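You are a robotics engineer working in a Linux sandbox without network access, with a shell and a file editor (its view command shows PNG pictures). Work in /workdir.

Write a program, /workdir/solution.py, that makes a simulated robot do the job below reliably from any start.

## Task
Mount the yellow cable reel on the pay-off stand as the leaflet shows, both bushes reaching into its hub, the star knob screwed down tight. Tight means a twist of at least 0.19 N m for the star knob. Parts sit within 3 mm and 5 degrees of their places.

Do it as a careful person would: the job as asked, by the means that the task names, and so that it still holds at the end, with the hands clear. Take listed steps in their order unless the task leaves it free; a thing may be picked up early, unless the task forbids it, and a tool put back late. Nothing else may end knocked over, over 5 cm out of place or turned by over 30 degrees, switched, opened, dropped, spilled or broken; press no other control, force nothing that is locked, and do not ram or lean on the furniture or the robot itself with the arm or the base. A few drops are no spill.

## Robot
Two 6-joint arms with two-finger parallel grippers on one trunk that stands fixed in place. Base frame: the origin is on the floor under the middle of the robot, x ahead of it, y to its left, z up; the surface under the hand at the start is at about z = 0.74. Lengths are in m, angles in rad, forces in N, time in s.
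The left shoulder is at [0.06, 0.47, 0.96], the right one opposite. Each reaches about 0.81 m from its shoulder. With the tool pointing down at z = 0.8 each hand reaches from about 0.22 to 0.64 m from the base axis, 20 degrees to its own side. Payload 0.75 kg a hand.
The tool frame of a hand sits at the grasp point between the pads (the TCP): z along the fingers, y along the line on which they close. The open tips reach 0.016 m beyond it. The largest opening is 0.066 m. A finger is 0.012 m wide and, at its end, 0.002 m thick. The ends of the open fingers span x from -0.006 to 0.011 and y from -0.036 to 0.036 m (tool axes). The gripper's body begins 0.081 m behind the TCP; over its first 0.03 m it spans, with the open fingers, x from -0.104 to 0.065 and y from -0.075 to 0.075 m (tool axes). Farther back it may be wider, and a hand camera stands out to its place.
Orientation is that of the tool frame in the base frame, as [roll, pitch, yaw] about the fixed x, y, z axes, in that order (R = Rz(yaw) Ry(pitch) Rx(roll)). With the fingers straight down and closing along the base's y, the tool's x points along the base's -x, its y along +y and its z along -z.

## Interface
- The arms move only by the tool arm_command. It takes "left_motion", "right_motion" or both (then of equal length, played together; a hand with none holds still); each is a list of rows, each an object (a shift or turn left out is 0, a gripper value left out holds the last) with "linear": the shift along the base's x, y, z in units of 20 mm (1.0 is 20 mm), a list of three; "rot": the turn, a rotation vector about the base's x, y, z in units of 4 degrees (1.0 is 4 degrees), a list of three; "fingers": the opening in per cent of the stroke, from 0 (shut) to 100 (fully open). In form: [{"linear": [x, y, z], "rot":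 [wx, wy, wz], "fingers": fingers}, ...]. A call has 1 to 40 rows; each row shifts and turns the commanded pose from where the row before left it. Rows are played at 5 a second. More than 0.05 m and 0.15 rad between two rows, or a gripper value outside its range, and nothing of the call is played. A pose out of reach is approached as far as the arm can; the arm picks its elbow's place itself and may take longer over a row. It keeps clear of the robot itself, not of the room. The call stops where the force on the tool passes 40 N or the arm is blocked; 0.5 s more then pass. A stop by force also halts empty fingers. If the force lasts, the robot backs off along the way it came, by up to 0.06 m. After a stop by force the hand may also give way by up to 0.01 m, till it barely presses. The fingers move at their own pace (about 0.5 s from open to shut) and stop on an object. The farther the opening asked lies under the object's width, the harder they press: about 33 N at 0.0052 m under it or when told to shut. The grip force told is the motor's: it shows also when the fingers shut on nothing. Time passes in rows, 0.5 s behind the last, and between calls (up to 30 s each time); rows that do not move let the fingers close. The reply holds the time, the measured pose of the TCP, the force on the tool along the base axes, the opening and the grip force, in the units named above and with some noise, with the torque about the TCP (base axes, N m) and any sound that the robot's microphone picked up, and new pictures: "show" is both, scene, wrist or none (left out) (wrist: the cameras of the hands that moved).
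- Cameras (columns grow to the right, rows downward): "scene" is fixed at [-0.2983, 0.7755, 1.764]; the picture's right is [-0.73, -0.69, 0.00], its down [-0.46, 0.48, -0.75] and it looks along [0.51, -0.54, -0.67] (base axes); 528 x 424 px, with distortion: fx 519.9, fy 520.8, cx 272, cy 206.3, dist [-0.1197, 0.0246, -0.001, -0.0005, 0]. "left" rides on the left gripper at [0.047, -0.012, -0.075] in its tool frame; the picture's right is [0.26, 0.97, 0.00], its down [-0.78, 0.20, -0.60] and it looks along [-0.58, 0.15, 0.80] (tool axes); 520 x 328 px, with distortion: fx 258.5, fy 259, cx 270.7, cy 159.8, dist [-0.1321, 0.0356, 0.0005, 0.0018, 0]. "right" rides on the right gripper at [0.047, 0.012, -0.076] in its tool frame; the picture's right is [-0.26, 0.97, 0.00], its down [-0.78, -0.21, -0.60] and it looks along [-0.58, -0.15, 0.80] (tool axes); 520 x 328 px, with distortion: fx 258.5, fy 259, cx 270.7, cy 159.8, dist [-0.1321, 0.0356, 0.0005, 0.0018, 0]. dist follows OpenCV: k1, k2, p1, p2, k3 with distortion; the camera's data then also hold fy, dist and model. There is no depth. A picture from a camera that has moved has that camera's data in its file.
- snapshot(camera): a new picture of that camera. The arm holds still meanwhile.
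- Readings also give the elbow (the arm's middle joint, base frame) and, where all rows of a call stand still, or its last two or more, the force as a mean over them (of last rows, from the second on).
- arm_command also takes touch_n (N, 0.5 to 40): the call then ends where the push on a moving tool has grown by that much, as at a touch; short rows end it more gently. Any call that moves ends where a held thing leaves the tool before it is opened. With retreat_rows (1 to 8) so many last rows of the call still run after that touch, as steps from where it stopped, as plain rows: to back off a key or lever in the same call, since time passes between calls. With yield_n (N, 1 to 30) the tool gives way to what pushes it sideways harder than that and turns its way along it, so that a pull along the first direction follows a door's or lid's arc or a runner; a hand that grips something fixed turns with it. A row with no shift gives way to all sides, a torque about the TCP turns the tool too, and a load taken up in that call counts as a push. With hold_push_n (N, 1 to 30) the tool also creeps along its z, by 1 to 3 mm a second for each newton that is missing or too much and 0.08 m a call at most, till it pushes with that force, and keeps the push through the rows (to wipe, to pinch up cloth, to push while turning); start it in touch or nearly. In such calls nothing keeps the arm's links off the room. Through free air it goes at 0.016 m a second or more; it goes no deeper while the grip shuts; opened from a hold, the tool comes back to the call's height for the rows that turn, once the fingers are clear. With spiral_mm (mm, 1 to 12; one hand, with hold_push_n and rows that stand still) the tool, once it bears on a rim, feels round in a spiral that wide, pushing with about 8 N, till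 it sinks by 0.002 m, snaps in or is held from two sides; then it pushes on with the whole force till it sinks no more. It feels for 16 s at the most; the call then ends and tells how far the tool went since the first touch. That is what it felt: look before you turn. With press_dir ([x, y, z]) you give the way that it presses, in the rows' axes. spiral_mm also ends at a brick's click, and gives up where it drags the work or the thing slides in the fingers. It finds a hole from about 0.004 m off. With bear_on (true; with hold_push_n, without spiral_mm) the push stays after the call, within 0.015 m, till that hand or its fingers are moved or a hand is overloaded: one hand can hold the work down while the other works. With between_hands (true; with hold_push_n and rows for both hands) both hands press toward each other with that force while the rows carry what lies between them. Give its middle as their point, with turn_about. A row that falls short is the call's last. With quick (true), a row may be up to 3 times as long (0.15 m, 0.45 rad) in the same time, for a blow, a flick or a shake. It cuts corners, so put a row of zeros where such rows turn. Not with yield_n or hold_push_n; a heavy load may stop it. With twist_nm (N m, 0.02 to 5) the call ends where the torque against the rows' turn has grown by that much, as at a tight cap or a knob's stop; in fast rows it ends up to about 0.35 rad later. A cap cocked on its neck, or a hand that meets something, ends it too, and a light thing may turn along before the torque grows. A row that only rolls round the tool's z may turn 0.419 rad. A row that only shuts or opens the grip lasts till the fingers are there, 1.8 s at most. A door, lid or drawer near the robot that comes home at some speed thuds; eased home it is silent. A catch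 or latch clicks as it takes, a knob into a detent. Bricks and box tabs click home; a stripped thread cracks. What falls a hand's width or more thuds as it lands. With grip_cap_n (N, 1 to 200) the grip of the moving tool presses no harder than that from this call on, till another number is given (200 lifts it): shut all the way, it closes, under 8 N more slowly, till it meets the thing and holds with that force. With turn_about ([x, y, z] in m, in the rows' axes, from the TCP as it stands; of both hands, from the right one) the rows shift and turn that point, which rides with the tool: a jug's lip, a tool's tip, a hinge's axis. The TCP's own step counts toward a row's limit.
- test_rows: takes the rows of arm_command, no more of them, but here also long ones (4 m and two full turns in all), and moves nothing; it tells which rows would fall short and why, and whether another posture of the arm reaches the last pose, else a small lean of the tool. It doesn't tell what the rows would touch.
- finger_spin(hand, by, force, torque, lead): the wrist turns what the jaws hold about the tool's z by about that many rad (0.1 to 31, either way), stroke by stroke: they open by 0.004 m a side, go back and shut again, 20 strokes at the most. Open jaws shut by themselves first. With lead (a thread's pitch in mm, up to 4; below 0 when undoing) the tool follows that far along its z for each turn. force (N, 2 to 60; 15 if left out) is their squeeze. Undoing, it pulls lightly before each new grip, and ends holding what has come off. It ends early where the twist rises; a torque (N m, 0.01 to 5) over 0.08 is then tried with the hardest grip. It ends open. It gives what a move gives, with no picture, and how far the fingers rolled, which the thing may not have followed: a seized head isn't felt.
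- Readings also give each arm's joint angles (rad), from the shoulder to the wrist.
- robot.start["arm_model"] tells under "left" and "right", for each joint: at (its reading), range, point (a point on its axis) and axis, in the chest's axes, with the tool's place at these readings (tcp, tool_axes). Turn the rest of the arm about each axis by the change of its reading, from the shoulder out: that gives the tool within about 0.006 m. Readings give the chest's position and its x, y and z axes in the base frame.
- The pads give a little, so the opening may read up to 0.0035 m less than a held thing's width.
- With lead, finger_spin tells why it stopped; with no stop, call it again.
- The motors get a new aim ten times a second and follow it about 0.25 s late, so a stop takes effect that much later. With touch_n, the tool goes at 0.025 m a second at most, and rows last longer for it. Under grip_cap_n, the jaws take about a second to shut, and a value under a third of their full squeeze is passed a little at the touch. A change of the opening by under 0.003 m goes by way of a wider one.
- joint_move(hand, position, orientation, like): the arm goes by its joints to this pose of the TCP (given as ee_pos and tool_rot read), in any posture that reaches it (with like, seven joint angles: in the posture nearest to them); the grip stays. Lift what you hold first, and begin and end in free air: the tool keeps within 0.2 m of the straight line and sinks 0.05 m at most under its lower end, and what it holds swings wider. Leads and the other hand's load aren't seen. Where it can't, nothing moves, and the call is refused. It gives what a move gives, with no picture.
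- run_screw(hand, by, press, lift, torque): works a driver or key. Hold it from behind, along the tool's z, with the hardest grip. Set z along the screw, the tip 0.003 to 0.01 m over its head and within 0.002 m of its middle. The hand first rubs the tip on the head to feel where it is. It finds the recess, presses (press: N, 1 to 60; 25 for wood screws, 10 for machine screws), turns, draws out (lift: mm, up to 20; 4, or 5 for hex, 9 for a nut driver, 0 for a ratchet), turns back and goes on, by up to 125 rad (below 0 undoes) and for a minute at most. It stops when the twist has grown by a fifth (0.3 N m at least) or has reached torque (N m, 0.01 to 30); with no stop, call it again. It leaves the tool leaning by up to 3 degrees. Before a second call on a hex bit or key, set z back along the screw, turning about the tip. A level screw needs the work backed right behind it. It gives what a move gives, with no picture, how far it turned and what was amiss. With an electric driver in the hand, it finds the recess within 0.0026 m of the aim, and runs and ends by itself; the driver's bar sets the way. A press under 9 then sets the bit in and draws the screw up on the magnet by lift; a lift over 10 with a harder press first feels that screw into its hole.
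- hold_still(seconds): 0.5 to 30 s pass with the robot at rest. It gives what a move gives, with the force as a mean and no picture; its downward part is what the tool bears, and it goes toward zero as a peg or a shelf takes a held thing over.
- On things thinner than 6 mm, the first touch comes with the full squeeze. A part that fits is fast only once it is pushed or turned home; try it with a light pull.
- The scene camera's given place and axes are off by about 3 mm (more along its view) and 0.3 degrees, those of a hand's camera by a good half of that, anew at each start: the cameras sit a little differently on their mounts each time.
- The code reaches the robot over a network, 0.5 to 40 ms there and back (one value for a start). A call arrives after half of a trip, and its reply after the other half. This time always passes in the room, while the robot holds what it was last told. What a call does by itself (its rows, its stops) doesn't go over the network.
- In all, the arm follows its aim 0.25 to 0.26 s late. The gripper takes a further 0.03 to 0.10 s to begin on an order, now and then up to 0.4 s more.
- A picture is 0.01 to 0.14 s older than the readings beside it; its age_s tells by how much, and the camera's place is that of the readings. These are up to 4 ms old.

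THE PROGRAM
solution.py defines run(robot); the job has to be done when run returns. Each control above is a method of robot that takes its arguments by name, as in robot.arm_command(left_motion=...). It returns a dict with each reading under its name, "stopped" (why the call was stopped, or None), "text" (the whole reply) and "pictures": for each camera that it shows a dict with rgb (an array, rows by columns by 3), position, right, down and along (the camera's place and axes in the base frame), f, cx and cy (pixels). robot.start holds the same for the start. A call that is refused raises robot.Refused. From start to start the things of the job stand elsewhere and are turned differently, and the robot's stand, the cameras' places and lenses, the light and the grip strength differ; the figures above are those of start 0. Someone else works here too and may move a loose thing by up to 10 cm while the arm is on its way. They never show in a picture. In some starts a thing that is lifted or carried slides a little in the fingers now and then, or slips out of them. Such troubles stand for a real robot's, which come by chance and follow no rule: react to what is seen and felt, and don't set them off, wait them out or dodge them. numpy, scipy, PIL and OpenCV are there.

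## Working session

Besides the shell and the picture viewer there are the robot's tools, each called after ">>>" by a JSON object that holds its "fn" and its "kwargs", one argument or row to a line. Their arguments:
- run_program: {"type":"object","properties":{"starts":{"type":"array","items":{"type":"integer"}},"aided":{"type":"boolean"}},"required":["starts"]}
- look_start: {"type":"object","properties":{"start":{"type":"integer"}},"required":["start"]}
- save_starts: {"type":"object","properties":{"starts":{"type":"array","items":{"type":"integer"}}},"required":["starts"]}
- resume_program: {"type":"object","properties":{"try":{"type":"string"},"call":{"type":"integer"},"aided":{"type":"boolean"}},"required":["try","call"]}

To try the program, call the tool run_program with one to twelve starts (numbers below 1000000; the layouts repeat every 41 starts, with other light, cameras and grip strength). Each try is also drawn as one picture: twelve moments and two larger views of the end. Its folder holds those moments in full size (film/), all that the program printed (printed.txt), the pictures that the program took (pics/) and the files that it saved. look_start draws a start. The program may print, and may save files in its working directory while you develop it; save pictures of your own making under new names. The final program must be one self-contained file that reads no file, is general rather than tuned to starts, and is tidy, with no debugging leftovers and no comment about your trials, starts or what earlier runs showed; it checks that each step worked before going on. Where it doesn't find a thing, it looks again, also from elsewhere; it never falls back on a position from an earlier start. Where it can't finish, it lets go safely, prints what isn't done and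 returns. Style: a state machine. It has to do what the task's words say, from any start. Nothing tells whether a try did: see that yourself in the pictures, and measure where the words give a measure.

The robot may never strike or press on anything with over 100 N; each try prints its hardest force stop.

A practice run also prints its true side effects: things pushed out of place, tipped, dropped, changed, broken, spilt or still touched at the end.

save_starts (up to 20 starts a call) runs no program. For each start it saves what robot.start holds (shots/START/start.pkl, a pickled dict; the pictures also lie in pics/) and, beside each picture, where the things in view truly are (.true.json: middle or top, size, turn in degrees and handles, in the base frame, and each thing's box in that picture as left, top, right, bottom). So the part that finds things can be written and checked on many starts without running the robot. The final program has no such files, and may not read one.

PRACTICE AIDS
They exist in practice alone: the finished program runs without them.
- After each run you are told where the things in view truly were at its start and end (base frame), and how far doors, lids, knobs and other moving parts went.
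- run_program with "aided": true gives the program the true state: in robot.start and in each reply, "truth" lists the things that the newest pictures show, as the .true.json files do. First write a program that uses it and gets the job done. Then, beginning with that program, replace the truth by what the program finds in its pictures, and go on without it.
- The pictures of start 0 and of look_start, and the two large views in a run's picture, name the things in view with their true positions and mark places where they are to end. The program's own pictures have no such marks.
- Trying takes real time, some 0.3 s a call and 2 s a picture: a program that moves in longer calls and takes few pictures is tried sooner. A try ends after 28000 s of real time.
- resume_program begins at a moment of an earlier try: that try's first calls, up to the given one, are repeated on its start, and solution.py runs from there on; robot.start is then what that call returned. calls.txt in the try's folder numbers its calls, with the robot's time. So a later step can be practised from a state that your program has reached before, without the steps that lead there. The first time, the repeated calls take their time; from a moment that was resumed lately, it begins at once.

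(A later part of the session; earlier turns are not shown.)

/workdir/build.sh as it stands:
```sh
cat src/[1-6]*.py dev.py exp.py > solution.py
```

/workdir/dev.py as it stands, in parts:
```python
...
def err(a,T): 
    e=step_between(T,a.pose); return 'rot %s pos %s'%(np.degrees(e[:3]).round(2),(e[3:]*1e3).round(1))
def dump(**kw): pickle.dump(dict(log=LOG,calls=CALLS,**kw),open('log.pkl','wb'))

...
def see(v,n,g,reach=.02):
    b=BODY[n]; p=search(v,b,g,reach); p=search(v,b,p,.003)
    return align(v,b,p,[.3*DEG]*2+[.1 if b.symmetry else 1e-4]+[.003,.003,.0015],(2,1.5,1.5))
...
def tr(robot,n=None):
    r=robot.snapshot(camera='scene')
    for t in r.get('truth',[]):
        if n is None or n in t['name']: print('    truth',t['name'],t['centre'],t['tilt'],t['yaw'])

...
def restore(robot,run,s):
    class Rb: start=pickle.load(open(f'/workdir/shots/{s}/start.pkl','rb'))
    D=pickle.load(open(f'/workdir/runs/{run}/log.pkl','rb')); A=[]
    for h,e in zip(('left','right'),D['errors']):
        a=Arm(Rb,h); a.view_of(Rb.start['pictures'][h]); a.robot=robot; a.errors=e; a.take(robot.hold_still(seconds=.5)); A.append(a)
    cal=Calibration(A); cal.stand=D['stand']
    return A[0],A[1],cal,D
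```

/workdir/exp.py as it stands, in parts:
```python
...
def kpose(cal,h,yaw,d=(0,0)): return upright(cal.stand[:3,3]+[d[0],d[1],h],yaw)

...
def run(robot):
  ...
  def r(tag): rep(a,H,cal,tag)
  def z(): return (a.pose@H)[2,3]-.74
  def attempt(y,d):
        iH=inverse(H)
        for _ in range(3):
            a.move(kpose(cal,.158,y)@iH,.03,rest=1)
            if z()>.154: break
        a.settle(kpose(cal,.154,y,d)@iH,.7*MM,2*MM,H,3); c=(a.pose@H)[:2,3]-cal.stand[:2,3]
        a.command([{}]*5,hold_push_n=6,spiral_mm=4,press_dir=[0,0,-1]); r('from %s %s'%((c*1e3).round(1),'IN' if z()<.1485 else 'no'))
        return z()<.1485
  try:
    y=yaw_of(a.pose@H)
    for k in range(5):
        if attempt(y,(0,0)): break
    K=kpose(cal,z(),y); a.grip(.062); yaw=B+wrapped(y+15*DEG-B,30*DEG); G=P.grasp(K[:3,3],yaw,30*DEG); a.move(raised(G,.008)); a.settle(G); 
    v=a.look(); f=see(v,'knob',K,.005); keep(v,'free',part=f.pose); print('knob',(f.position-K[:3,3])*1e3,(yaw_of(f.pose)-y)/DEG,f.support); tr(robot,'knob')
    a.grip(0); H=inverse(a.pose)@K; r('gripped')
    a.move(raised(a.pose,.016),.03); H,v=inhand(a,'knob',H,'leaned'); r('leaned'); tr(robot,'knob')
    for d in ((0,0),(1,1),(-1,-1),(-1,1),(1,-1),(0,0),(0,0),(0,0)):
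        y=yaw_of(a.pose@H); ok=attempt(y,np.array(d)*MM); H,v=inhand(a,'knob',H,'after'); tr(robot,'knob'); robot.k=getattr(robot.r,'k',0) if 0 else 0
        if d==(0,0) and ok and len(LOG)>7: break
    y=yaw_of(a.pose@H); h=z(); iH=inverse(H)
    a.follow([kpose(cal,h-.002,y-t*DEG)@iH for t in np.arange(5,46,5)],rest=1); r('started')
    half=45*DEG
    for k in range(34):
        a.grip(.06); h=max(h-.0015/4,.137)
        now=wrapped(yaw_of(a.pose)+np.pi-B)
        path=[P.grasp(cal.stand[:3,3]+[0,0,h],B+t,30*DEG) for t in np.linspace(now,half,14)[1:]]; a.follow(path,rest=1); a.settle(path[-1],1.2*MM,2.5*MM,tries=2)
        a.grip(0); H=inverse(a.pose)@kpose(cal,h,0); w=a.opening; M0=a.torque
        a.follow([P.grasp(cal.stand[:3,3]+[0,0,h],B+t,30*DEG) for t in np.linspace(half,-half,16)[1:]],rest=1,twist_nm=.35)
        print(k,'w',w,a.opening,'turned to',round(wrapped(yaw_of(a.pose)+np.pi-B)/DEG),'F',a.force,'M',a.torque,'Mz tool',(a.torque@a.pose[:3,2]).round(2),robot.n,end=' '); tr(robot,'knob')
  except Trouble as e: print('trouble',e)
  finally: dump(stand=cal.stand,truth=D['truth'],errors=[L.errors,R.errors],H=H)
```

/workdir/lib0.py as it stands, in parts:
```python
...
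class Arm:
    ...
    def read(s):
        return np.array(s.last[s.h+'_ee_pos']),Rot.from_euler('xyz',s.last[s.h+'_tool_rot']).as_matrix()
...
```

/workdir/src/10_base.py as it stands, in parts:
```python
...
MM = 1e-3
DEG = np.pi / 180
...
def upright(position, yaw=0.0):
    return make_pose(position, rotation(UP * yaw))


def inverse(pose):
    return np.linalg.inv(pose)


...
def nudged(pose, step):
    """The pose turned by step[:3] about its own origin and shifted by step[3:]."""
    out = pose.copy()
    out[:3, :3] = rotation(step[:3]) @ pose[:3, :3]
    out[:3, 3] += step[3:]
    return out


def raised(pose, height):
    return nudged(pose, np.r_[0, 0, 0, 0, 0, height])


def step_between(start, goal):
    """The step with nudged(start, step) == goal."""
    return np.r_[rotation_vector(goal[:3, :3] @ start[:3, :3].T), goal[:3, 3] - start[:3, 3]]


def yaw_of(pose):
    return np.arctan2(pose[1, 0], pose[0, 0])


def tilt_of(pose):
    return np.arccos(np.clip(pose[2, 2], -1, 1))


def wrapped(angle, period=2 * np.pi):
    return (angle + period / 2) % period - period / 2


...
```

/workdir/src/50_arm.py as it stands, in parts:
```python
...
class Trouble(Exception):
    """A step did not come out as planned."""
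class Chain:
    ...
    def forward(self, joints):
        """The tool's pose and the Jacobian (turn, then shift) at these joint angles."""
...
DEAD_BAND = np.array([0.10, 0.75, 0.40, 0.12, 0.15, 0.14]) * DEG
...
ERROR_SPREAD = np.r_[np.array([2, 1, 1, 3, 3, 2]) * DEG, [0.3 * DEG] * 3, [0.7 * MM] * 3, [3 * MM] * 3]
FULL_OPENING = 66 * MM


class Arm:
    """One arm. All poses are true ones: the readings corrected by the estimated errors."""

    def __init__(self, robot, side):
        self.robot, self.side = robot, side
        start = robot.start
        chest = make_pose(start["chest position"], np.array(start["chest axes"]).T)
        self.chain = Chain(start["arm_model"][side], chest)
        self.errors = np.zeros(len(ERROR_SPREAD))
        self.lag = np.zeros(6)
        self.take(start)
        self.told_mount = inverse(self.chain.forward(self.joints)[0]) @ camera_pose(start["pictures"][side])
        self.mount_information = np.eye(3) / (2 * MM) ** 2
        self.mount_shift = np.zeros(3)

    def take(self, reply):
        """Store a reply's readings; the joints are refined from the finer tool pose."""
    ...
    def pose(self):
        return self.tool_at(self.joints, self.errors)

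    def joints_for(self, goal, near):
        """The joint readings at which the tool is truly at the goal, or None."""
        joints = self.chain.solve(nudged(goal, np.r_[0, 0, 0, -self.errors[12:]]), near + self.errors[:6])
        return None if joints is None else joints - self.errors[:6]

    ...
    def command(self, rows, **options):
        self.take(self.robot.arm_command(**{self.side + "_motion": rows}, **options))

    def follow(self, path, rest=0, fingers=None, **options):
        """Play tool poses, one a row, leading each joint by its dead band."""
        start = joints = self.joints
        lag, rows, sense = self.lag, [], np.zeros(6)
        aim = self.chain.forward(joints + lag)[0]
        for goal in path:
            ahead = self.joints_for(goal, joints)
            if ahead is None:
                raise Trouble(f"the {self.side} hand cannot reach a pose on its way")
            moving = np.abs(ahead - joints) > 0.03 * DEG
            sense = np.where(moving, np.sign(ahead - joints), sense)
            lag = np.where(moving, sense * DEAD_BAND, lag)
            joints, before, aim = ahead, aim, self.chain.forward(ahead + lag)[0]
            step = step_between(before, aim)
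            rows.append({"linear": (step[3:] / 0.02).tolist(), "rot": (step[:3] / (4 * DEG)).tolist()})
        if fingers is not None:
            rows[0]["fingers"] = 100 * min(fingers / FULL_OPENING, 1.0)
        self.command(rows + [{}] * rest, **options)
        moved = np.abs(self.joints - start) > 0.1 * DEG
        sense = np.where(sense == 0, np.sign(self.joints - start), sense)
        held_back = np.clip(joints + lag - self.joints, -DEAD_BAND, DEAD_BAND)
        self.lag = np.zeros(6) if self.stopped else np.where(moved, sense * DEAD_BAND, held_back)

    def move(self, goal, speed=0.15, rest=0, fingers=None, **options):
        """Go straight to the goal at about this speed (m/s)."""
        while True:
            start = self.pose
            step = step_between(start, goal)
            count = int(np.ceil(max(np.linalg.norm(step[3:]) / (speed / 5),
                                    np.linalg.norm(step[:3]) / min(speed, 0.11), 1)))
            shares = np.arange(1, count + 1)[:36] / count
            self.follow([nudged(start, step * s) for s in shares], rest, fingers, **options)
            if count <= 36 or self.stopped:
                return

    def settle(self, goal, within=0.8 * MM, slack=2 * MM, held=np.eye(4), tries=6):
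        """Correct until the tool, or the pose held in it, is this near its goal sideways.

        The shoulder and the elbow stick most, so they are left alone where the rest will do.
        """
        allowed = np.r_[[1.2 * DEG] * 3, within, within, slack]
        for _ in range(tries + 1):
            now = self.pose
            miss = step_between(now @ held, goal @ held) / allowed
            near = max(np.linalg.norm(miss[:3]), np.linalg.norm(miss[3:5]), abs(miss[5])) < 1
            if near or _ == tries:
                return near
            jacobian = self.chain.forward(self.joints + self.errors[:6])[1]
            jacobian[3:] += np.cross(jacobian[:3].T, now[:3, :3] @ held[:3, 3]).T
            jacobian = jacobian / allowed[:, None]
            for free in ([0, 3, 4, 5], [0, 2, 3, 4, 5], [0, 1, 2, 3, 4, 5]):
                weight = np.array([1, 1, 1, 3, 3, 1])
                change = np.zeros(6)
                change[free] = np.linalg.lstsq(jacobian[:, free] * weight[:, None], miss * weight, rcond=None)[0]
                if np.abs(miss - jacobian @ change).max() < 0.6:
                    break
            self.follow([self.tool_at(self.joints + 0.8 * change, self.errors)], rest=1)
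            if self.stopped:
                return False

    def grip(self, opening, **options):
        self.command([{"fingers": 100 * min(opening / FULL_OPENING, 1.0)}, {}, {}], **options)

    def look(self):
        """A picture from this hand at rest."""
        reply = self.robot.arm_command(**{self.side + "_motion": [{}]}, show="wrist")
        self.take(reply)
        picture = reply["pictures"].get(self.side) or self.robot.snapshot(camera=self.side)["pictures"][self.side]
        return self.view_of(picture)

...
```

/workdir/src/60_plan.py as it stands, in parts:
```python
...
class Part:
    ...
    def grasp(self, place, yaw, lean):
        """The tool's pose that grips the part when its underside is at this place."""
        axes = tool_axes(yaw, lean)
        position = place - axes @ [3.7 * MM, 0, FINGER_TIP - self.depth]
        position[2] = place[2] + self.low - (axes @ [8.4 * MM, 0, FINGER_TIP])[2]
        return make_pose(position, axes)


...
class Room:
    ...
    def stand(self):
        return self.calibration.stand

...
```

```bash
cd /workdir; cat runs/020_start16/printed.txt | sed 's/; the commanded.*//; s/truth star knob//' | cut -c1-170
```

```text
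   [305] {'the right tool went since the first touch': [-0.0002, -0.0006, -0.0008]}
from [-0.4  0.5] IN at [  0.9   0.6 145.8] tilt 3.7 yaw -43 F [ 0.1  1.9 11.7] M [-0.19  0.09  0.05] open 0.0481 call 305
knob [-1.16590301 -1.19671815  1.26486888] -0.04698659287273961 0.71
     [0.447, -0.08, 0.899] 0 -74.0
gripped at [  0.    0.  145.8] tilt 0.0 yaw -45 F [ 0.  -0.5  0.5] M [ 0.12 -0.12  0.04] open 0.0466 call 312
  inhand leaned 0.86 78 [-0.1 -1.  -0.4] [ 0.2 -0.1 -3. ] open 0.0466 F [ 0.2 -0.1 -4. ]
leaned at [ -1.   -1.2 162.6] tilt 0.9 yaw -45 F [ 0.2 -0.1 -4. ] M [ 0.09 -0.12  0.05] open 0.0466 call 314
     [0.447, -0.08, 0.914] 0 -74.0
   [stop 318] stopped in row 5 (right hand): it sank and bears again, or is held from two sides
   [318] {'the right tool went since the first touch': [-0.0024, -0.0016, -0.0043]}
from [ 0.4 -0.1] IN at [ -1.7  -1.2 147.8] tilt 2.1 yaw -44 F [ 0.6 -0.9 -2.9] M [-0.04 -0.07  0.01] open 0.0466 call 318
  inhand after 0.95 86 [ 0.3  0.  -0.5] [-0.3 -0.2  0.6] open 0.0466 F [-1.6 -1.2 -1.2]
     [0.447, -0.08, 0.899] 0 -74.0
   [stop 324] stopped in row 5 (right hand): it sank and bears again, or is held from two sides
   [324] {'the right tool went since the first touch': [-0.0033, -0.0031, -0.0042]}
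from [1.3 0.4] IN at [ -1.2  -1.2 147.4] tilt 1.8 yaw -43 F [ 0.8  0.5 -2.5] M [-0.08 -0.01 -0.06] open 0.0466 call 324
  inhand after 0.9 82 [1.6 0.4 1.1] [ 0.1 -0.1 -0.3] open 0.0466 F [ 0.1 -0.1 -2.4]
     [0.447, -0.08, 0.899] 0 -73.0
   [331] {'the right tool went since the first touch': [-0.0002, -0.0001, -0.0004]}
from [-0.7 -0.9] IN at [ -1.   -1.5 147.4] tilt 1.5 yaw -43 F [15.2 18.5  3. ] M [-0.64 -0.17 -0.16] open 0.0466 call 331
  inhand after 0.9 82 [-0.1 -0.2 -0.3] [-0.1 -0.  -0.2] open 0.0466 F [15.2 18.9  2.7]
     [0.447, -0.08, 0.899] 0 -72.0
   [stop 338] stopped in row 5 (right hand): it sank and bears again, or is held from two sides
   [338] {'the right tool went since the first touch': [-0.0014, -0.0035, -0.0045]}
from [-1.   1.3] IN at [ -1.3  -1.4 147.6] tilt 1.1 yaw -44 F [-1.2 -0.7  5.7] M [-0.05  0.01  0.02] open 0.0465 call 338
  inhand after 0.91 83 [ 0.5 -0.   0.1] [-0.2 -0.1  0.2] open 0.0465 F [-0.9 -0.5  4.7]
     [0.447, -0.08, 0.899] 0 -73.0
   [344] {'the right tool went since the first touch': [0.0014, -0.0008, -0.0001]}
from [ 1. -1.] no at [  4.3  -0.3 152. ] tilt 1.5 yaw -43 F [-2.6 -1.3  7.9] M [-0.15  0.14  0.  ] open 0.0465 call 344
  inhand after 0.91 83 [ 0.  -0.7  0. ] [-0.2 -0.   0.4] open 0.0465 F [-3.4 -1.4  6.5]
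     [0.453, -0.079, 0.903] 1 -72.0
   [349] {'the right tool went since the first touch': [0.002, -0.0012, 0.0]}
from [-0.3 -0.2] no at [  4.    2.3 151.8] tilt 2.5 yaw -43 F [-0.4  0.7  7.2] M [-0.15  0.15  0.03] open 0.0465 call 349
  inhand after 0.93 85 [-0.1  0.2 -0.2] [ 0.1 -0.1 -0.1] open 0.0465 F [1.8 2.  8.6]
     [0.452, -0.077, 0.903] 2 -72.0
   [stop 357] stopped in row 5 (right hand): it sank and bears again, or is held from two sides
   [357] {'the right tool went since the first touch': [-0.0001, -0.0004, -0.0029]}
from [-0.4 -0.1] no at [  0.1  -0.5 148.7] tilt 0.8 yaw -43 F [-2.8 -1.5  6.3] M [-0.09 -0.07  0.08] open 0.0466 call 357
  inhand after 0.85 74 [-0.1  3.9  0.1] [ 0.9  0.1 -1.2] open 0.0466 F [-1.4 -1.6  5.2]
     [0.448, -0.08, 0.9] 5 -72.0
   [stop 364] stopped in row 5 (right hand): it sank and bears again, or is held from two sides
   [364] {'the right tool went since the first touch': [-0.0025, -0.0043, -0.0042]}
from [-0.2  0.3] IN at [ -1.4  -1.2 147.9] tilt 2.7 yaw -43 F [-2.2 -1.5  4.7] M [-0.11 -0.13  0.  ] open 0.0464 call 364
  inhand after 0.81 66 [ 1.   1.3 -0.2] [ 0.2 -0.3  0.2] open 0.0464 F [-1.5 -1.1  4.1]
     [0.447, -0.08, 0.899] 0 -72.0
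started at [ -1.6  -0.4 146.5] tilt 1.4 yaw -88 F [-12.7 -14.    9.9] M [0.24 0.21 0.09] open 0.0463 call 367
0 w 0.0478 0.0476 turned to -46 F [-5.3 -8.4 -0.1] M [0.98 0.04 0.07] Mz tool 0.42 372      [0.447, -0.08, 0.898] 0 152.0
Traceback (most recent call last):
  File "solution.py", line 1040, in run
    path=[P.grasp(cal.stand[:3,3]+[0,0,h],B+t,30*DEG) for t in np.linspace(now,half,14)[1:]]; a.follow(path,rest=1); a.settle(path[-1],1.2*MM,2.5*MM,tries=2)
                                                                                              ~~~~~~~~^^^^^^^^^^^^^
  File "solution.py", line 675, in follow
    self.command(rows + [{}] * rest, **options)
    ~~~~~~~~~~~~^^^^^^^^^^^^^^^^^^^^^^^^^^^^^^^
  File "solution.py", line 656, in command
    self.take(self.robot.arm_command(**{self.side + "_motion": rows}, **options))
              ~~~~~~~~~~~~~~~~~~~~~~^^^^^^^^^^^^^^^^^^^^^^^^^^^^^^^^^^^^^^^^^^^^
  File "solution.py", line 930, in call
    x=getattr(s.r,k)(**kw); s.n+=1
Refused: row 1 steps farther than a row can; nothing moved
```

```bash
cd /workdir; python3 - <<'E'
s=open('src/50_arm.py').read()
a=s.index("    def follow(");b=s.index("    def settle(")
s=s[:a]+'''    def follow(self, path, rest=0, fingers=None, **options):
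        """Play tool poses, one a row, leading each joint by its dead band."""
        start = joints = self.joints
        lag, rows, sense = self.lag, [], np.zeros(6)
        aim = self.chain.forward(joints + lag)[0]
        for goal in path:
            ahead = self.joints_for(goal, joints)
            if ahead is None:
                raise Trouble(f"the {self.side} hand cannot reach a pose on its way")
            moving = np.abs(ahead - joints) > 0.03 * DEG
            sense = np.where(moving, np.sign(ahead - joints), sense)
            lag = np.where(moving, sense * DEAD_BAND, lag)
            joints, before, aim = ahead, aim, self.chain.forward(ahead + lag)[0]
            step = step_between(before, aim)
            count = int(max(np.linalg.norm(step[:3]) / ROW_TURN, np.linalg.norm(step[3:]) / ROW_SHIFT)) + 1
            rows += [{"linear": (step[3:] / count / 0.02).tolist(),
                      "rot": (step[:3] / count / (4 * DEG)).tolist()}] * count
        rows = ([] if fingers is None else [finger_row(fingers)]) + rows + [{}] * rest
        for first in range(0, len(rows), 40):
            self.command(rows[first:first + 40], **options)
            if self.stopped:
                self.lag = np.zeros(6)
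                return
        moved = np.abs(self.joints - start) > 0.1 * DEG
        sense = np.where(sense == 0, np.sign(self.joints - start), sense)
        self.lag = np.where(moved, sense * DEAD_BAND, np.clip(joints + lag - self.joints, -DEAD_BAND, DEAD_BAND))

    def move(self, goal, speed=0.2, rest=0, fingers=None, **options):
        """Go straight to the goal at about this speed (m/s)."""
        start = self.pose
        step = step_between(start, goal)
        count = int(max(np.linalg.norm(step[3:]) / (speed / 5), np.linalg.norm(step[:3]) / 0.125)) + 1
        self.follow([nudged(start, step * (k + 1) / count) for k in range(count)], rest, fingers, **options)

'''+s[b:]
s=s.replace('''        self.command([{"fingers": 100 * min(opening / FULL_OPENING, 1.0)}, {}, {}], **options)''','''        self.command([finger_row(opening)], **options)''')
s=s.replace('''FULL_OPENING = 66 * MM
''','''FULL_OPENING = 66 * MM
ROW_SHIFT, ROW_TURN = 0.049, 0.148


def finger_row(opening):
    return {"fingers": 100 * min(opening / FULL_OPENING, 1.0)}
''')
open('src/50_arm.py','w').write(s)
s=open('exp.py').read()
s=s[:s.index('  try:\n    y=yaw_of(a.pose@H)\n    for k in range(5)')]
s+='''  try:
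    y=yaw_of(a.pose@H)
    for k in range(5):
        if attempt(y,(0,0)): break
    y=yaw_of(a.pose@H); h=z(); iH=inverse(H); C=(a.pose@H)[:3,3].copy()
    a.follow([kpose(cal,h-.002,y-t*DEG)@iH for t in np.arange(7,92,7)],rest=1); r('started'); h=.1455
    def stroke(k,lean,half,twist,cap):
        nonlocal h
        c=cal.stand[:3,3]+[0,0,h]-(lean/30)*np.array([.0013,.0013,0]); half*=DEG; lean*=DEG
        now=wrapped(yaw_of(a.pose)+np.pi-B); n=int(2*half/.135)+2
        if abs(np.pi-tilt_of(a.pose)-lean)>.2: a.move(raised(P.grasp(c,B,lean),.005),fingers=.062); now=0
        path=[P.grasp(c,B+t,lean) for t in np.linspace(now,half,n)[1:]]; a.follow(path,fingers=.06); e=err(a,path[-1])
        a.follow([P.grasp(c,B+t,lean) for t in np.linspace(half,-half,n)[1:]],fingers=0,twist_nm=twist,grip_cap_n=cap)
        t=wrapped(yaw_of(a.pose)+np.pi-B); h=max(.137,h-(half-t)/2/np.pi*.0015)
        print(k,e,'w',a.opening,'to',round(t/DEG),'F',a.force,'M',a.torque,robot.n,CALLS[-1][2]['t'],end=' '); tr(robot,'knob'); return bool(a.stopped)
    for k in range(5): stroke(k,0,135,.35,15)
    stops=0
    for k in range(5,26):
        stops+=stroke(k,30,45,(.2,.2,.3,.3,.45,.45,.7,1.0,1.5)[stops],15 if stops<1 else 200)
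        if stops>8: break
  except Trouble as e: print('trouble',e)
  finally: dump(stand=cal.stand,truth=D['truth'],errors=[L.errors,R.errors],H=H)
'''
open('exp.py','w').write(s)
E
sh build.sh
```

```text
(no output)
```

>>> {"fn": "resume_program", "kwargs": {
  "try": "017_start16",
  "call": 299,
  "aided": true
}}

```text
start 16: the program ran to its end; ended at 655 s after 85 calls; force stops 0; side effects: payoff knob is still touched; picture: runs/021_start16/film.png
truly, at the start (base frame, m): cork brake disc middle [0.318, -0.091, 0.744], turned 145.0 degrees; flanged bush middle [0.364, -0.21, 0.752], turned 118.0 degrees; yellow cable reel middle [0.503, 0.22, 0.773], turned 104.0 degrees; flanged bush middle [0.562, -0.182, 0.752], turned -67.0 degrees; brake spring middle [0.42, -0.375, 0.751], turned 136.0 degrees; star knob middle [0.508, -0.278, 0.752], turned -96.0 degrees
truly, at the end (base frame, m): yellow cable reel middle [0.447, -0.08, 0.812], turned 120.0 degrees; flanged bush middle [0.447, -0.08, 0.843], turned -132.0 degrees; brake spring middle [0.447, -0.08, 0.866], turned 168.0 degrees; star knob middle [0.447, -0.08, 0.89], turned -74.0 degrees; pay-off leaflet middle [0.749, 0.003, 0.873], turned -91.0 degrees
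356 605.6     truth star knob [0.447, -0.08, 0.89] 0 42.0
17 rot [-0.29  1.12  0.67] pos [-3.1 -0.8 -1.6] w 0.0476 to -45 F [-5.  -6.5  0.3] M [0.51 0.08 0.11] 359 613.9     truth star knob [0.447, -0.08, 0.89] 0 -49.0
   [stop 362] stopped in row 4 (right hand): the torque grew by the amount asked; the commanded pose is now the measured one
18 rot [0.18 1.93 0.06] pos [ 2.5 -2.   1.1] w 0.0473 to 29 F [-3.9  0.4 -0.2] M [ 0.01 -0.29 -0.29] 362 619.7     truth star knob [0.447, -0.08, 0.89] 0 -62.0
   [stop 365] stopped in row 4 (right hand): the torque grew by the amount asked; the commanded pose is now the measured one
19 rot [-0.06  0.59  0.99] pos [-1.   1.2 -2. ] w 0.0478 to 42 F [-2.1  0.6 -2.8] M [-0.06 -0.32 -0.39] 365 624.6     truth star knob [0.447, -0.08, 0.89] 0 -66.0
   [stop 368] stopped in row 4 (right hand): the torque grew by the amount asked; the commanded pose is now the measured one
20 rot [-0.24  0.63  1.21] pos [-0.6  0.3 -3.1] w 0.0472 to 41 F [-3.8 -1.2 -3.6] M [-0.04 -0.22 -0.28] 368 629.6     truth star knob [0.447, -0.08, 0.89] 0 -74.0
   [stop 371] stopped in row 4 (right hand): the torque grew by the amount asked; the commanded pose is now the measured one
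21 rot [0.02 0.18 1.27] pos [-0.3  0.7 -2.9] w 0.0468 to 45 F [-3.3  0.6 -2.7] M [-0.1  -0.6  -0.43] 371 634.4     truth star knob [0.447, -0.08, 0.89] 0 -74.0
   [stop 374] stopped in row 4 (right hand): the torque grew by the amount asked; the commanded pose is now the measured one
22 rot [0.33 0.36 0.24] pos [1.2 0.7 4.3] w 0.047 to 41 F [-0.6  1.7  0. ] M [ 0.09 -0.07 -0.25] 374 639.3     truth star knob [0.447, -0.08, 0.89] 0 -75.0
   [stop 377] stopped in row 4 (right hand): the torque grew by the amount asked; the commanded pose is now the measured one
23 rot [0.19 0.22 1.19] pos [-0.3 -0.5 -2. ] w 0.0466 to 46 F [-3.9  0.5 -3.3] M [-0.13 -0.73 -0.41] 377 644.1     truth star knob [0.447, -0.08, 0.89] 0 -73.0
   [stop 380] stopped in row 4 (right hand): the torque grew by the amount asked; the commanded pose is now the measured one
24 rot [0.49 0.61 0.24] pos [ 0.4 -0.2 -1.7] w 0.0476 to 40 F [-4.4 -2.3 -3.2] M [-0.06 -0.29 -0.37] 380 649.0     truth star knob [0.447, -0.08, 0.89] 0 -75.0
   [stop 383] stopped in row 5 (right hand): the torque grew by the amount asked; the commanded pose is now the measured one
25 rot [0.03 0.36 1.14] pos [-0.2  1.7 -2.8] w 0.047 to 32 F [ 1.3  4.  -0.9] M [ 0.13 -0.19 -0.41] 383 655.0     truth star knob [0.447, -0.08, 0.89] 0 -74.0
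```

```bash
cd /workdir; cat runs/021_start16/printed.txt | sed 's/; the commanded.*//; s/ *truth star knob//; s/(right hand)//' | cut -c1-190
```

```text
   [304] {'the right tool went since the first touch': [-0.0002, -0.0002, -0.0002]}
from [-0.3  0.3] IN at [  0.6   0.5 145.8] tilt 2.7 yaw -45 F [-1.9 -6.   7.5] M [0.28 0.25 0.04] open 0.0481 call 304
started at [  0.2  -0.7 144.7] tilt 0.7 yaw -135 F [ 3.9  1.1 15.6] M [-0.43  0.22  0.12] open 0.0481 call 305
0 rot [-0.9   0.71  0.22] pos [-11.3   7.5 -23.7] w 0.0444 to -134 F [ 7.9  6.2 -7.5] M [0.23 0.35 0.08] 307 415.4 [0.447, -0.08, 0.898] 0 -14.0
1 rot [-4.24 -1.18 -1.05] pos [ 4.4  3.8 14. ] w 0.0002 to -135 F [6.3 6.3 9.2] M [-0.15  0.11  0.06] 310 436.4 [0.447, -0.08, 0.897] 0 -177.0
2 rot [-1.88  1.08 -0.76] pos [ -0.9  -1.7 -14.8] w 0.046 to -135 F [15.6 14.3 -2.8] M [-0.06  0.68  0.09] 313 453.8 [0.447, -0.08, 0.896] 0 -35.0
3 rot [-4.02 -0.77 -0.28] pos [ 1.7  2.1 14.3] w 0.0003 to -135 F [5.9 6.7 5.5] M [ 0.05 -0.12  0.02] 316 473.1 [0.447, -0.08, 0.896] 0 -113.0
4 rot [-1.09  1.63 -0.49] pos [ -0.4  -8.1 -15.5] w 0.0448 to -135 F [ 9.1  8.  -5.1] M [-0.05  0.58  0.15] 319 492.7 [0.447, -0.08, 0.895] 0 45.0
5 rot [0.53 1.28 0.25] pos [-0.6 -1.4 -0.5] w 0.0468 to -45 F [-3.9 -5.8  0.5] M [0.6  0.05 0.07] 323 506.7 [0.447, -0.08, 0.894] 0 -46.0
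6 rot [0.12 1.5  0.29] pos [ 1.9 -0.3  0.8] w 0.0468 to -44 F [-7.1 -8.8  2.9] M [0.46 0.09 0.07] 326 515.5 [0.447, -0.08, 0.894] 0 -136.0
7 rot [-0.1   1.43  0.32] pos [ 1.3 -0.1 -2.9] w 0.0467 to -45 F [-0.8 -3.6  0.1] M [ 0.6  -0.08  0.07] 329 524.1 [0.447, -0.08, 0.894] 0 134.0
8 rot [0.02 1.66 0.44] pos [-0.5 -1.4  1.8] w 0.0472 to -44 F [-7.6 -9.6 -0.7] M [0.67 0.08 0.04] 332 532.9 [0.447, -0.08, 0.893] 0 44.0
9 rot [0.58 1.87 0.63] pos [4.  0.4 2.9] w 0.0469 to -45 F [ 0.5 -3.5  0.7] M [0.65 0.02 0.08] 335 542.1 [0.447, -0.08, 0.893] 0 -48.0
10 rot [-0.23  1.13  0.56] pos [-1.9 -2.1 -2.3] w 0.0467 to -45 F [-4.2 -7.   1.5] M [0.62 0.11 0.08] 338 549.8 [0.447, -0.08, 0.893] 0 -137.0
11 rot [0.47 1.74 0.52] pos [ 1.9 -1.3  2.6] w 0.047 to -45 F [-3.9 -5.2  1.8] M [0.52 0.16 0.08] 341 559.2 [0.447, -0.08, 0.892] 0 133.0
12 rot [-0.38  1.37  0.39] pos [-0.6 -2.2 -2.5] w 0.047 to -45 F [-3.2 -4.1  0.4] M [ 0.41 -0.02  0.05] 344 567.6 [0.447, -0.08, 0.892] 0 43.0
13 rot [-0.09  2.14  0.82] pos [ 2.9 -0.4  2.1] w 0.0471 to -45 F [-1.3 -3.9 -0.6] M [0.67 0.05 0.1 ] 347 576.1 [0.447, -0.08, 0.891] 0 -48.0
14 rot [-0.28  1.24  0.74] pos [-2.7 -2.4 -2.4] w 0.047 to -45 F [-6.3 -7.3  0.7] M [0.66 0.11 0.02] 350 586.8 [0.447, -0.08, 0.891] 0 -137.0
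15 rot [0.1  1.59 0.72] pos [ 2.2 -1.   2.2] w 0.0471 to -45 F [-4.8 -7.3  0.1] M [0.71 0.03 0.11] 353 596.4 [0.447, -0.08, 0.891] 0 132.0
16 rot [0.42 1.98 0.79] pos [2.5 1.9 3.1] w 0.0471 to -45 F [-1.1 -3.9 -0.4] M [ 0.58 -0.07  0.09] 356 605.6 [0.447, -0.08, 0.89] 0 42.0
17 rot [-0.29  1.12  0.67] pos [-3.1 -0.8 -1.6] w 0.0476 to -45 F [-5.  -6.5  0.3] M [0.51 0.08 0.11] 359 613.9 [0.447, -0.08, 0.89] 0 -49.0
   [stop 362] stopped in row 4 : the torque grew by the amount asked
18 rot [0.18 1.93 0.06] pos [ 2.5 -2.   1.1] w 0.0473 to 29 F [-3.9  0.4 -0.2] M [ 0.01 -0.29 -0.29] 362 619.7 [0.447, -0.08, 0.89] 0 -62.0
   [stop 365] stopped in row 4 : the torque grew by the amount asked
19 rot [-0.06  0.59  0.99] pos [-1.   1.2 -2. ] w 0.0478 to 42 F [-2.1  0.6 -2.8] M [-0.06 -0.32 -0.39] 365 624.6 [0.447, -0.08, 0.89] 0 -66.0
   [stop 368] stopped in row 4 : the torque grew by the amount asked
20 rot [-0.24  0.63  1.21] pos [-0.6  0.3 -3.1] w 0.0472 to 41 F [-3.8 -1.2 -3.6] M [-0.04 -0.22 -0.28] 368 629.6 [0.447, -0.08, 0.89] 0 -74.0
   [stop 371] stopped in row 4 : the torque grew by the amount asked
21 rot [0.02 0.18 1.27] pos [-0.3  0.7 -2.9] w 0.0468 to 45 F [-3.3  0.6 -2.7] M [-0.1  -0.6  -0.43] 371 634.4 [0.447, -0.08, 0.89] 0 -74.0
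   [stop 374] stopped in row 4 : the torque grew by the amount asked
22 rot [0.33 0.36 0.24] pos [1.2 0.7 4.3] w 0.047 to 41 F [-0.6  1.7  0. ] M [ 0.09 -0.07 -0.25] 374 639.3 [0.447, -0.08, 0.89] 0 -75.0
   [stop 377] stopped in row 4 : the torque grew by the amount asked
23 rot [0.19 0.22 1.19] pos [-0.3 -0.5 -2. ] w 0.0466 to 46 F [-3.9  0.5 -3.3] M [-0.13 -0.73 -0.41] 377 644.1 [0.447, -0.08, 0.89] 0 -73.0
   [stop 380] stopped in row 4 : the torque grew by the amount asked
24 rot [0.49 0.61 0.24] pos [ 0.4 -0.2 -1.7] w 0.0476 to 40 F [-4.4 -2.3 -3.2] M [-0.06 -0.29 -0.37] 380 649.0 [0.447, -0.08, 0.89] 0 -75.0
   [stop 383] stopped in row 5 : the torque grew by the amount asked
25 rot [0.03 0.36 1.14] pos [-0.2  1.7 -2.8] w 0.047 to 32 F [ 1.3  4.  -0.9] M [ 0.13 -0.19 -0.41] 383 655.0 [0.447, -0.08, 0.89] 0 -74.0
```

```bash
cd /workdir; grep -i -E "sound|crack|click|thud|heard" runs/0*/replies.txt | sort | uniq -c | head; python3 - <<'E'
s=open('src/50_arm.py').read()
a=s.index("    def follow(");b=s.index("    def move(")
s=s[:a]+'''    def follow(self, path, rest=0, fingers=None, free=True, **options):
        """Play tool poses, one a row, leading each joint by its dead band.

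        What the arm misses in free air is made up for in its next move; what it misses
        against something (free is False) is not.
        """
        start = joints = self.joints
        lag, sense = np.clip(self.aim - joints, -DEAD_BAND, DEAD_BAND), np.zeros(6)
        rows = [] if fingers is None else [finger_row(fingers)]
        for goal in path:
            ahead = self.joints_for(goal, joints)
            if ahead is None:
                raise Trouble(f"the {self.side} hand cannot reach a pose on its way")
            sense = np.where(np.abs(ahead - joints) > 0.03 * DEG, np.sign(ahead - joints), sense)
            joints, before = ahead, self.chain.forward(self.aim if len(rows) <= (fingers is not None) else aim)[0]
            aim = ahead + np.where(sense == 0, lag, sense * DEAD_BAND)
            rows += rows_for(step_between(before, self.chain.forward(aim)[0]))
        rows += [{}] * rest
        for first in range(0, len(rows), 40):
            self.command(rows[first:first + 40], **options)
            if self.stopped:
                return
        self.aim = aim
        if free:
            moved = self.joints - start
            lag = np.where(sense == 0, np.sign(moved), sense) * DEAD_BAND
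            held_back = np.clip(aim - self.joints, -DEAD_BAND, DEAD_BAND)
            self.aim = self.joints + np.where(np.abs(moved) > 0.1 * DEG, lag, held_back)

'''+s[b:]
s=s.replace("""        start = joints = self.joints
        lag, sense = np.clip(self.aim - joints""","""        start, joints, aim = self.joints, self.joints, self.aim
        lag, sense = np.clip(aim - joints""").replace("self.chain.forward(self.aim if len(rows) <= (fingers is not None) else aim)[0]","self.chain.forward(aim)[0]")
s=s.replace("""        self.lag = np.zeros(6)
        self.take(start)
""","""        self.take(start)
        self.aim = self.joints
""")
s=s.replace("""**{self.side + "_motion": rows}, **options))
""","""**{self.side + "_motion": rows}, **options))
        if self.stopped or "hold_push_n" in options:
            self.aim = self.joints
""")
s=s.replace('''def finger_row(''','''def rows_for(step):
    """The fewest equal rows that make this turn and shift."""
    count = int(max(np.linalg.norm(step[:3]) / ROW_TURN, np.linalg.norm(step[3:]) / ROW_SHIFT)) + 1
    return [{"linear": (step[3:] / count / 0.02).tolist(), "rot": (step[:3] / count / (4 * DEG)).tolist()}] * count


def finger_row(''')
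open('src/50_arm.py','w').write(s)
s=open('dev.py').read()
s=s.replace("a.take(robot.hold_still(seconds=.5));","a.take(robot.hold_still(seconds=.5)); a.aim=a.joints;")
open('dev.py','w').write(s)
s=open('exp.py').read()
s=s[:s.index('    def stroke(')]
s+='''    def gr(t,lean): return P.grasp(cal.stand[:3,3]+[0,0,h],B+t,lean)@upright([.0037,0,0])
    for k in range(12):
        half=130*DEG; n=int(2*half/.135)+2
        a.grip(.06); now=wrapped(yaw_of(a.pose)+np.pi-B); e0=err(a,gr(now,0))
        path=[gr(t,0) for t in np.linspace(now,half,n)[1:]]; a.follow(path); e=err(a,path[-1]); a.settle(path[-1],1.2*MM,3*MM,tries=2)
        a.follow([gr(t,0) for t in np.linspace(half,-half,n)[1:]],fingers=0,free=False,twist_nm=.2,grip_cap_n=15)
        t=wrapped(yaw_of(a.pose)+np.pi-B); h=max(.137,h-(half-t)/2/np.pi*.0015)
        print(k,e0,e,'w',a.opening,'to',round(t/DEG),'F',a.force,'M',a.torque,robot.n,CALLS[-1][2]['t'],end=' '); tr(robot,'knob')
        if a.stopped: break
    a.grip(.06); a.move(gr(40*DEG,0)); a.settle(gr(40*DEG,0)); v=a.look(); K=kpose(cal,h,0); f=see(v,'knob',K,.004); y=yaw_of(f.pose); print('seen',(f.position-cal.stand[:3,3])*1e3,y/DEG); tr(robot,'knob')
    t0=wrapped(y+15*DEG-B,30*DEG)+30*DEG; a.move(gr(t0,0)); a.settle(gr(t0,0)); a.grip(0,grip_cap_n=200)
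    for t in list(range(0,31,3))+list(range(33,-1,-3))+list(range(-3,-60,-3)):
        t=t if 0 else t
        break
    seq=list(range(0,25,4))+list(range(20,-70,-4))
    for t in seq:
        a.follow([gr(t0+t*DEG,0)],rest=1,free=False); x=CALLS[-1][2]
        print('cmd',t,'hand',round((wrapped(yaw_of(a.pose)+np.pi-B)-t0)/DEG,1),'M',a.torque,'w',a.opening,end=' '); tr(robot,'knob')
        if a.torque[2]>1.3: break
    a.grip(.06); tr(robot,'knob')
  except Trouble as e: print('trouble',e)
  finally: dump(stand=cal.stand,truth=D['truth'],errors=[L.errors,R.errors],H=H)
'''
open('exp.py','w').write(s)
E
sh build.sh
```

```text
(no output)
```

>>> {"fn": "resume_program", "kwargs": {
  "try": "017_start16",
  "call": 299,
  "aided": true
}}

```text
start 16: the program ran to its end; ended at 595 s after 116 calls; force stops 0; side effects: none; picture: runs/022_start16/film.png
truly, at the start (base frame, m): cork brake disc middle [0.318, -0.091, 0.744], turned 145.0 degrees; flanged bush middle [0.364, -0.21, 0.752], turned 118.0 degrees; yellow cable reel middle [0.503, 0.22, 0.773], turned 104.0 degrees; flanged bush middle [0.562, -0.182, 0.752], turned -67.0 degrees; brake spring middle [0.42, -0.375, 0.751], turned 136.0 degrees; star knob middle [0.508, -0.278, 0.752], turned -96.0 degrees
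truly, at the end (base frame, m): yellow cable reel middle [0.447, -0.08, 0.812], turned 120.0 degrees; flanged bush middle [0.447, -0.08, 0.843], turned -131.0 degrees; brake spring middle [0.447, -0.08, 0.866], turned 168.0 degrees; star knob middle [0.447, -0.08, 0.89], turned -75.0 degrees; pay-off leaflet middle [0.749, 0.003, 0.873], turned -91.0 degrees
 w 0.0465     truth star knob [0.447, -0.08, 0.89] 0 -64.0
cmd 4 hand 2.1 M [ 0.11 -0.6  -0.36] w 0.0465     truth star knob [0.447, -0.08, 0.89] 0 -62.0
cmd 8 hand 6.3 M [ 0.12 -0.7  -0.28] w 0.0465     truth star knob [0.447, -0.08, 0.89] 0 -58.0
cmd 12 hand 10.9 M [-0.29 -0.55 -0.15] w 0.0465     truth star knob [0.447, -0.08, 0.89] 0 -53.0
cmd 16 hand 15.4 M [-0.12 -0.68 -0.12] w 0.0465     truth star knob [0.447, -0.08, 0.89] 0 -49.0
cmd 20 hand 19.7 M [ 0.08 -0.82 -0.08] w 0.0465     truth star knob [0.447, -0.08, 0.89] 0 -45.0
cmd 24 hand 23.5 M [ 0.21 -0.66 -0.1 ] w 0.0465     truth star knob [0.447, -0.08, 0.89] 0 -41.0
cmd 20 hand 20.4 M [ 0.22 -0.37  0.02] w 0.0465     truth star knob [0.447, -0.08, 0.89] 0 -44.0
cmd 16 hand 16.6 M [-0.03 -0.02  0.09] w 0.0465     truth star knob [0.447, -0.08, 0.89] 0 -48.0
cmd 12 hand 13.0 M [-0.06  0.12  0.13] w 0.0465     truth star knob [0.447, -0.08, 0.89] 0 -51.0
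cmd 8 hand 8.8 M [0.04 0.18 0.23] w 0.0465     truth star knob [0.447, -0.08, 0.89] 0 -55.0
cmd 4 hand 5.0 M [0.35 0.44 0.21] w 0.0465     truth star knob [0.447, -0.08, 0.89] 0 -59.0
cmd 0 hand 1.6 M [0.36 0.59 0.29] w 0.0465     truth star knob [0.447, -0.08, 0.89] 0 -63.0
cmd -4 hand -2.3 M [0.25 0.62 0.35] w 0.0465     truth star knob [0.447, -0.08, 0.89] 0 -66.0
cmd -8 hand -6.0 M [0.58 0.15 0.36] w 0.0465     truth star knob [0.447, -0.08, 0.89] 0 -70.0
cmd -12 hand -9.9 M [0.36 0.5  0.38] w 0.0465     truth star knob [0.447, -0.08, 0.89] 0 -74.0
cmd -16 hand -11.3 M [0.12 0.56 0.79] w 0.0465     truth star knob [0.447, -0.08, 0.89] 0 -75.0
cmd -20 hand -13.6 M [ 0.26 -0.02  1.02] w 0.0464     truth star knob [0.447, -0.08, 0.89] 0 -75.0
cmd -24 hand -18.0 M [0.05 0.23 0.99] w 0.0471     truth star knob [0.447, -0.08, 0.89] 0 -75.0
cmd -28 hand -22.3 M [ 0.16 -0.01  0.9 ] w 0.0476     truth star knob [0.447, -0.08, 0.89] 0 -75.0
cmd -32 hand -27.3 M [0.08 0.03 0.79] w 0.0471     truth star knob [0.447, -0.08, 0.89] 0 -75.0
cmd -36 hand -30.7 M [0.14 0.12 0.88] w 0.0465     truth star knob [0.447, -0.08, 0.89] 0 -75.0
cmd -40 hand -34.1 M [0.07 0.31 0.98] w 0.046     truth star knob [0.447, -0.08, 0.89] 0 -75.0
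cmd -44 hand -37.7 M [0.23 0.21 0.97] w 0.046     truth star knob [0.447, -0.08, 0.89] 0 -75.0
cmd -48 hand -41.9 M [0.29 0.24 0.99] w 0.0456     truth star knob [0.447, -0.08, 0.89] 0 -75.0
cmd -52 hand -42.3 M [0.08 0.4  1.53] w 0.0456     truth star knob [0.447, -0.08, 0.89] 0 -75.0
    truth star knob [0.447, -0.08, 0.89] 0 -75.0
```

```bash
cd /workdir; cat runs/022_start16/printed.txt | sed 's/; the commanded.*//; s/ *truth star knob//; s/(right hand)//; s/0.447, -0.08,//' | cut -c1-220
```

```text
   [305] {'the right tool went since the first touch': [-0.0001, 0.0, -0.0003]}
from [-0.1  0.4] IN at [  1.    0.4 145.8] tilt 3.2 yaw -45 F [ 1.3 -1.1  9.9] M [-0.05  0.15 -0.02] open 0.0481 call 305
started at [  0.1  -1.1 145. ] tilt 0.5 yaw -135 F [ 0.8 -1.4 10.8] M [-0.14  0.14  0.09] open 0.0481 call 306
0 rot [-0.44  0.49  0.  ] pos [-2.9  0.8 -5.7] rot [-0.39  0.01 -0.04] pos [-4.2  5.3 -8.6] w 0.0483 to -130 F [6.9 6.2 1.6] M [-0.13  0.28  0.08] 311 417.2 [ 0.897] 0 -54.0
1 rot [-0.38  2.29 -0.  ] pos [ 0.4 -0.7 -0.4] rot [-0.5  -0.04  0.16] pos [-0.4  1.2 -4.8] w 0.0471 to -130 F [11.1  9.8  3.8] M [-0.19  0.27  0.05] 316 435.9 [ 0.896] 0 48.0
2 rot [-0.27  2.51 -0.  ] pos [-0.3  0.8 -0.3] rot [-0.35  0.16 -0.03] pos [-1.6  0.6 -1.9] w 0.0474 to -129 F [8.3 7.6 2.2] M [-0.05  0.3   0.07] 322 454.9 [ 0.895] 0 148.0
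3 rot [0.01 2.03 0.  ] pos [-0.   1.3  4.8] rot [-0.38 -0.06  0.29] pos [-2.5  1.4 -1.5] w 0.0478 to -130 F [7.3 7.1 2. ] M [-0.12  0.25  0.04] 327 472.5 [ 0.894] 0 -106.0
4 rot [-0.17  2.7   0.  ] pos [2.9 0.6 3.6] rot [ 0.17 -0.12  0.12] pos [ 0.8 -0.3 -0.2] w 0.0474 to -130 F [4.4 3.3 5.9] M [-0.18  0.22  0.1 ] 331 492.5 [ 0.893] 0 -8.0
5 rot [-0.69  2.96 -0.01] pos [0.6 1.6 0.1] rot [-0.04  0.24 -0.1 ] pos [-1.7  0.3 -0.9] w 0.0485 to -129 F [3.6 1.5 8.5] M [-0.21  0.24  0.1 ] 336 513.3 [ 0.892] 0 92.0
6 rot [-0.63  3.12 -0.01] pos [ 2.2  1.3 -1.4] rot [ 0.17 -0.12  0.19] pos [0.2 0.1 1.2] w 0.0473 to -130 F [5.3 4.2 7.9] M [-0.15  0.31  0.08] 340 531.2 [ 0.891] 0 -163.0
   [stop 346] stopped in row 35 : the torque grew by the amount asked
7 rot [-0.62  2.85 -0.01] pos [ 1.9  0.6 -0.3] rot [ 0.13 -0.12  0.22] pos [-0.4  1.7 -1. ] w 0.0473 to -128 F [2.  3.6 0.1] M [-0.2  -0.08 -0.26] 346 550.5 [ 0.89] 0 -64.0
seen [ -0.32176222  -0.76538884 138.12441708] 25.51066141746498
 [ 0.89] 0 -64.0
cmd 0 hand 0.0 M [ 0.03  0.08 -0.04] w 0.0465 [ 0.89] 0 -64.0
cmd 4 hand 2.1 M [ 0.11 -0.6  -0.36] w 0.0465 [ 0.89] 0 -62.0
cmd 8 hand 6.3 M [ 0.12 -0.7  -0.28] w 0.0465 [ 0.89] 0 -58.0
cmd 12 hand 10.9 M [-0.29 -0.55 -0.15] w 0.0465 [ 0.89] 0 -53.0
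cmd 16 hand 15.4 M [-0.12 -0.68 -0.12] w 0.0465 [ 0.89] 0 -49.0
cmd 20 hand 19.7 M [ 0.08 -0.82 -0.08] w 0.0465 [ 0.89] 0 -45.0
cmd 24 hand 23.5 M [ 0.21 -0.66 -0.1 ] w 0.0465 [ 0.89] 0 -41.0
cmd 20 hand 20.4 M [ 0.22 -0.37  0.02] w 0.0465 [ 0.89] 0 -44.0
cmd 16 hand 16.6 M [-0.03 -0.02  0.09] w 0.0465 [ 0.89] 0 -48.0
cmd 12 hand 13.0 M [-0.06  0.12  0.13] w 0.0465 [ 0.89] 0 -51.0
cmd 8 hand 8.8 M [0.04 0.18 0.23] w 0.0465 [ 0.89] 0 -55.0
cmd 4 hand 5.0 M [0.35 0.44 0.21] w 0.0465 [ 0.89] 0 -59.0
cmd 0 hand 1.6 M [0.36 0.59 0.29] w 0.0465 [ 0.89] 0 -63.0
cmd -4 hand -2.3 M [0.25 0.62 0.35] w 0.0465 [ 0.89] 0 -66.0
cmd -8 hand -6.0 M [0.58 0.15 0.36] w 0.0465 [ 0.89] 0 -70.0
cmd -12 hand -9.9 M [0.36 0.5  0.38] w 0.0465 [ 0.89] 0 -74.0
cmd -16 hand -11.3 M [0.12 0.56 0.79] w 0.0465 [ 0.89] 0 -75.0
cmd -20 hand -13.6 M [ 0.26 -0.02  1.02] w 0.0464 [ 0.89] 0 -75.0
cmd -24 hand -18.0 M [0.05 0.23 0.99] w 0.0471 [ 0.89] 0 -75.0
cmd -28 hand -22.3 M [ 0.16 -0.01  0.9 ] w 0.0476 [ 0.89] 0 -75.0
cmd -32 hand -27.3 M [0.08 0.03 0.79] w 0.0471 [ 0.89] 0 -75.0
cmd -36 hand -30.7 M [0.14 0.12 0.88] w 0.0465 [ 0.89] 0 -75.0
cmd -40 hand -34.1 M [0.07 0.31 0.98] w 0.046 [ 0.89] 0 -75.0
cmd -44 hand -37.7 M [0.23 0.21 0.97] w 0.046 [ 0.89] 0 -75.0
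cmd -48 hand -41.9 M [0.29 0.24 0.99] w 0.0456 [ 0.89] 0 -75.0
cmd -52 hand -42.3 M [0.08 0.4  1.53] w 0.0456 [ 0.89] 0 -75.0
 [ 0.89] 0 -75.0
```

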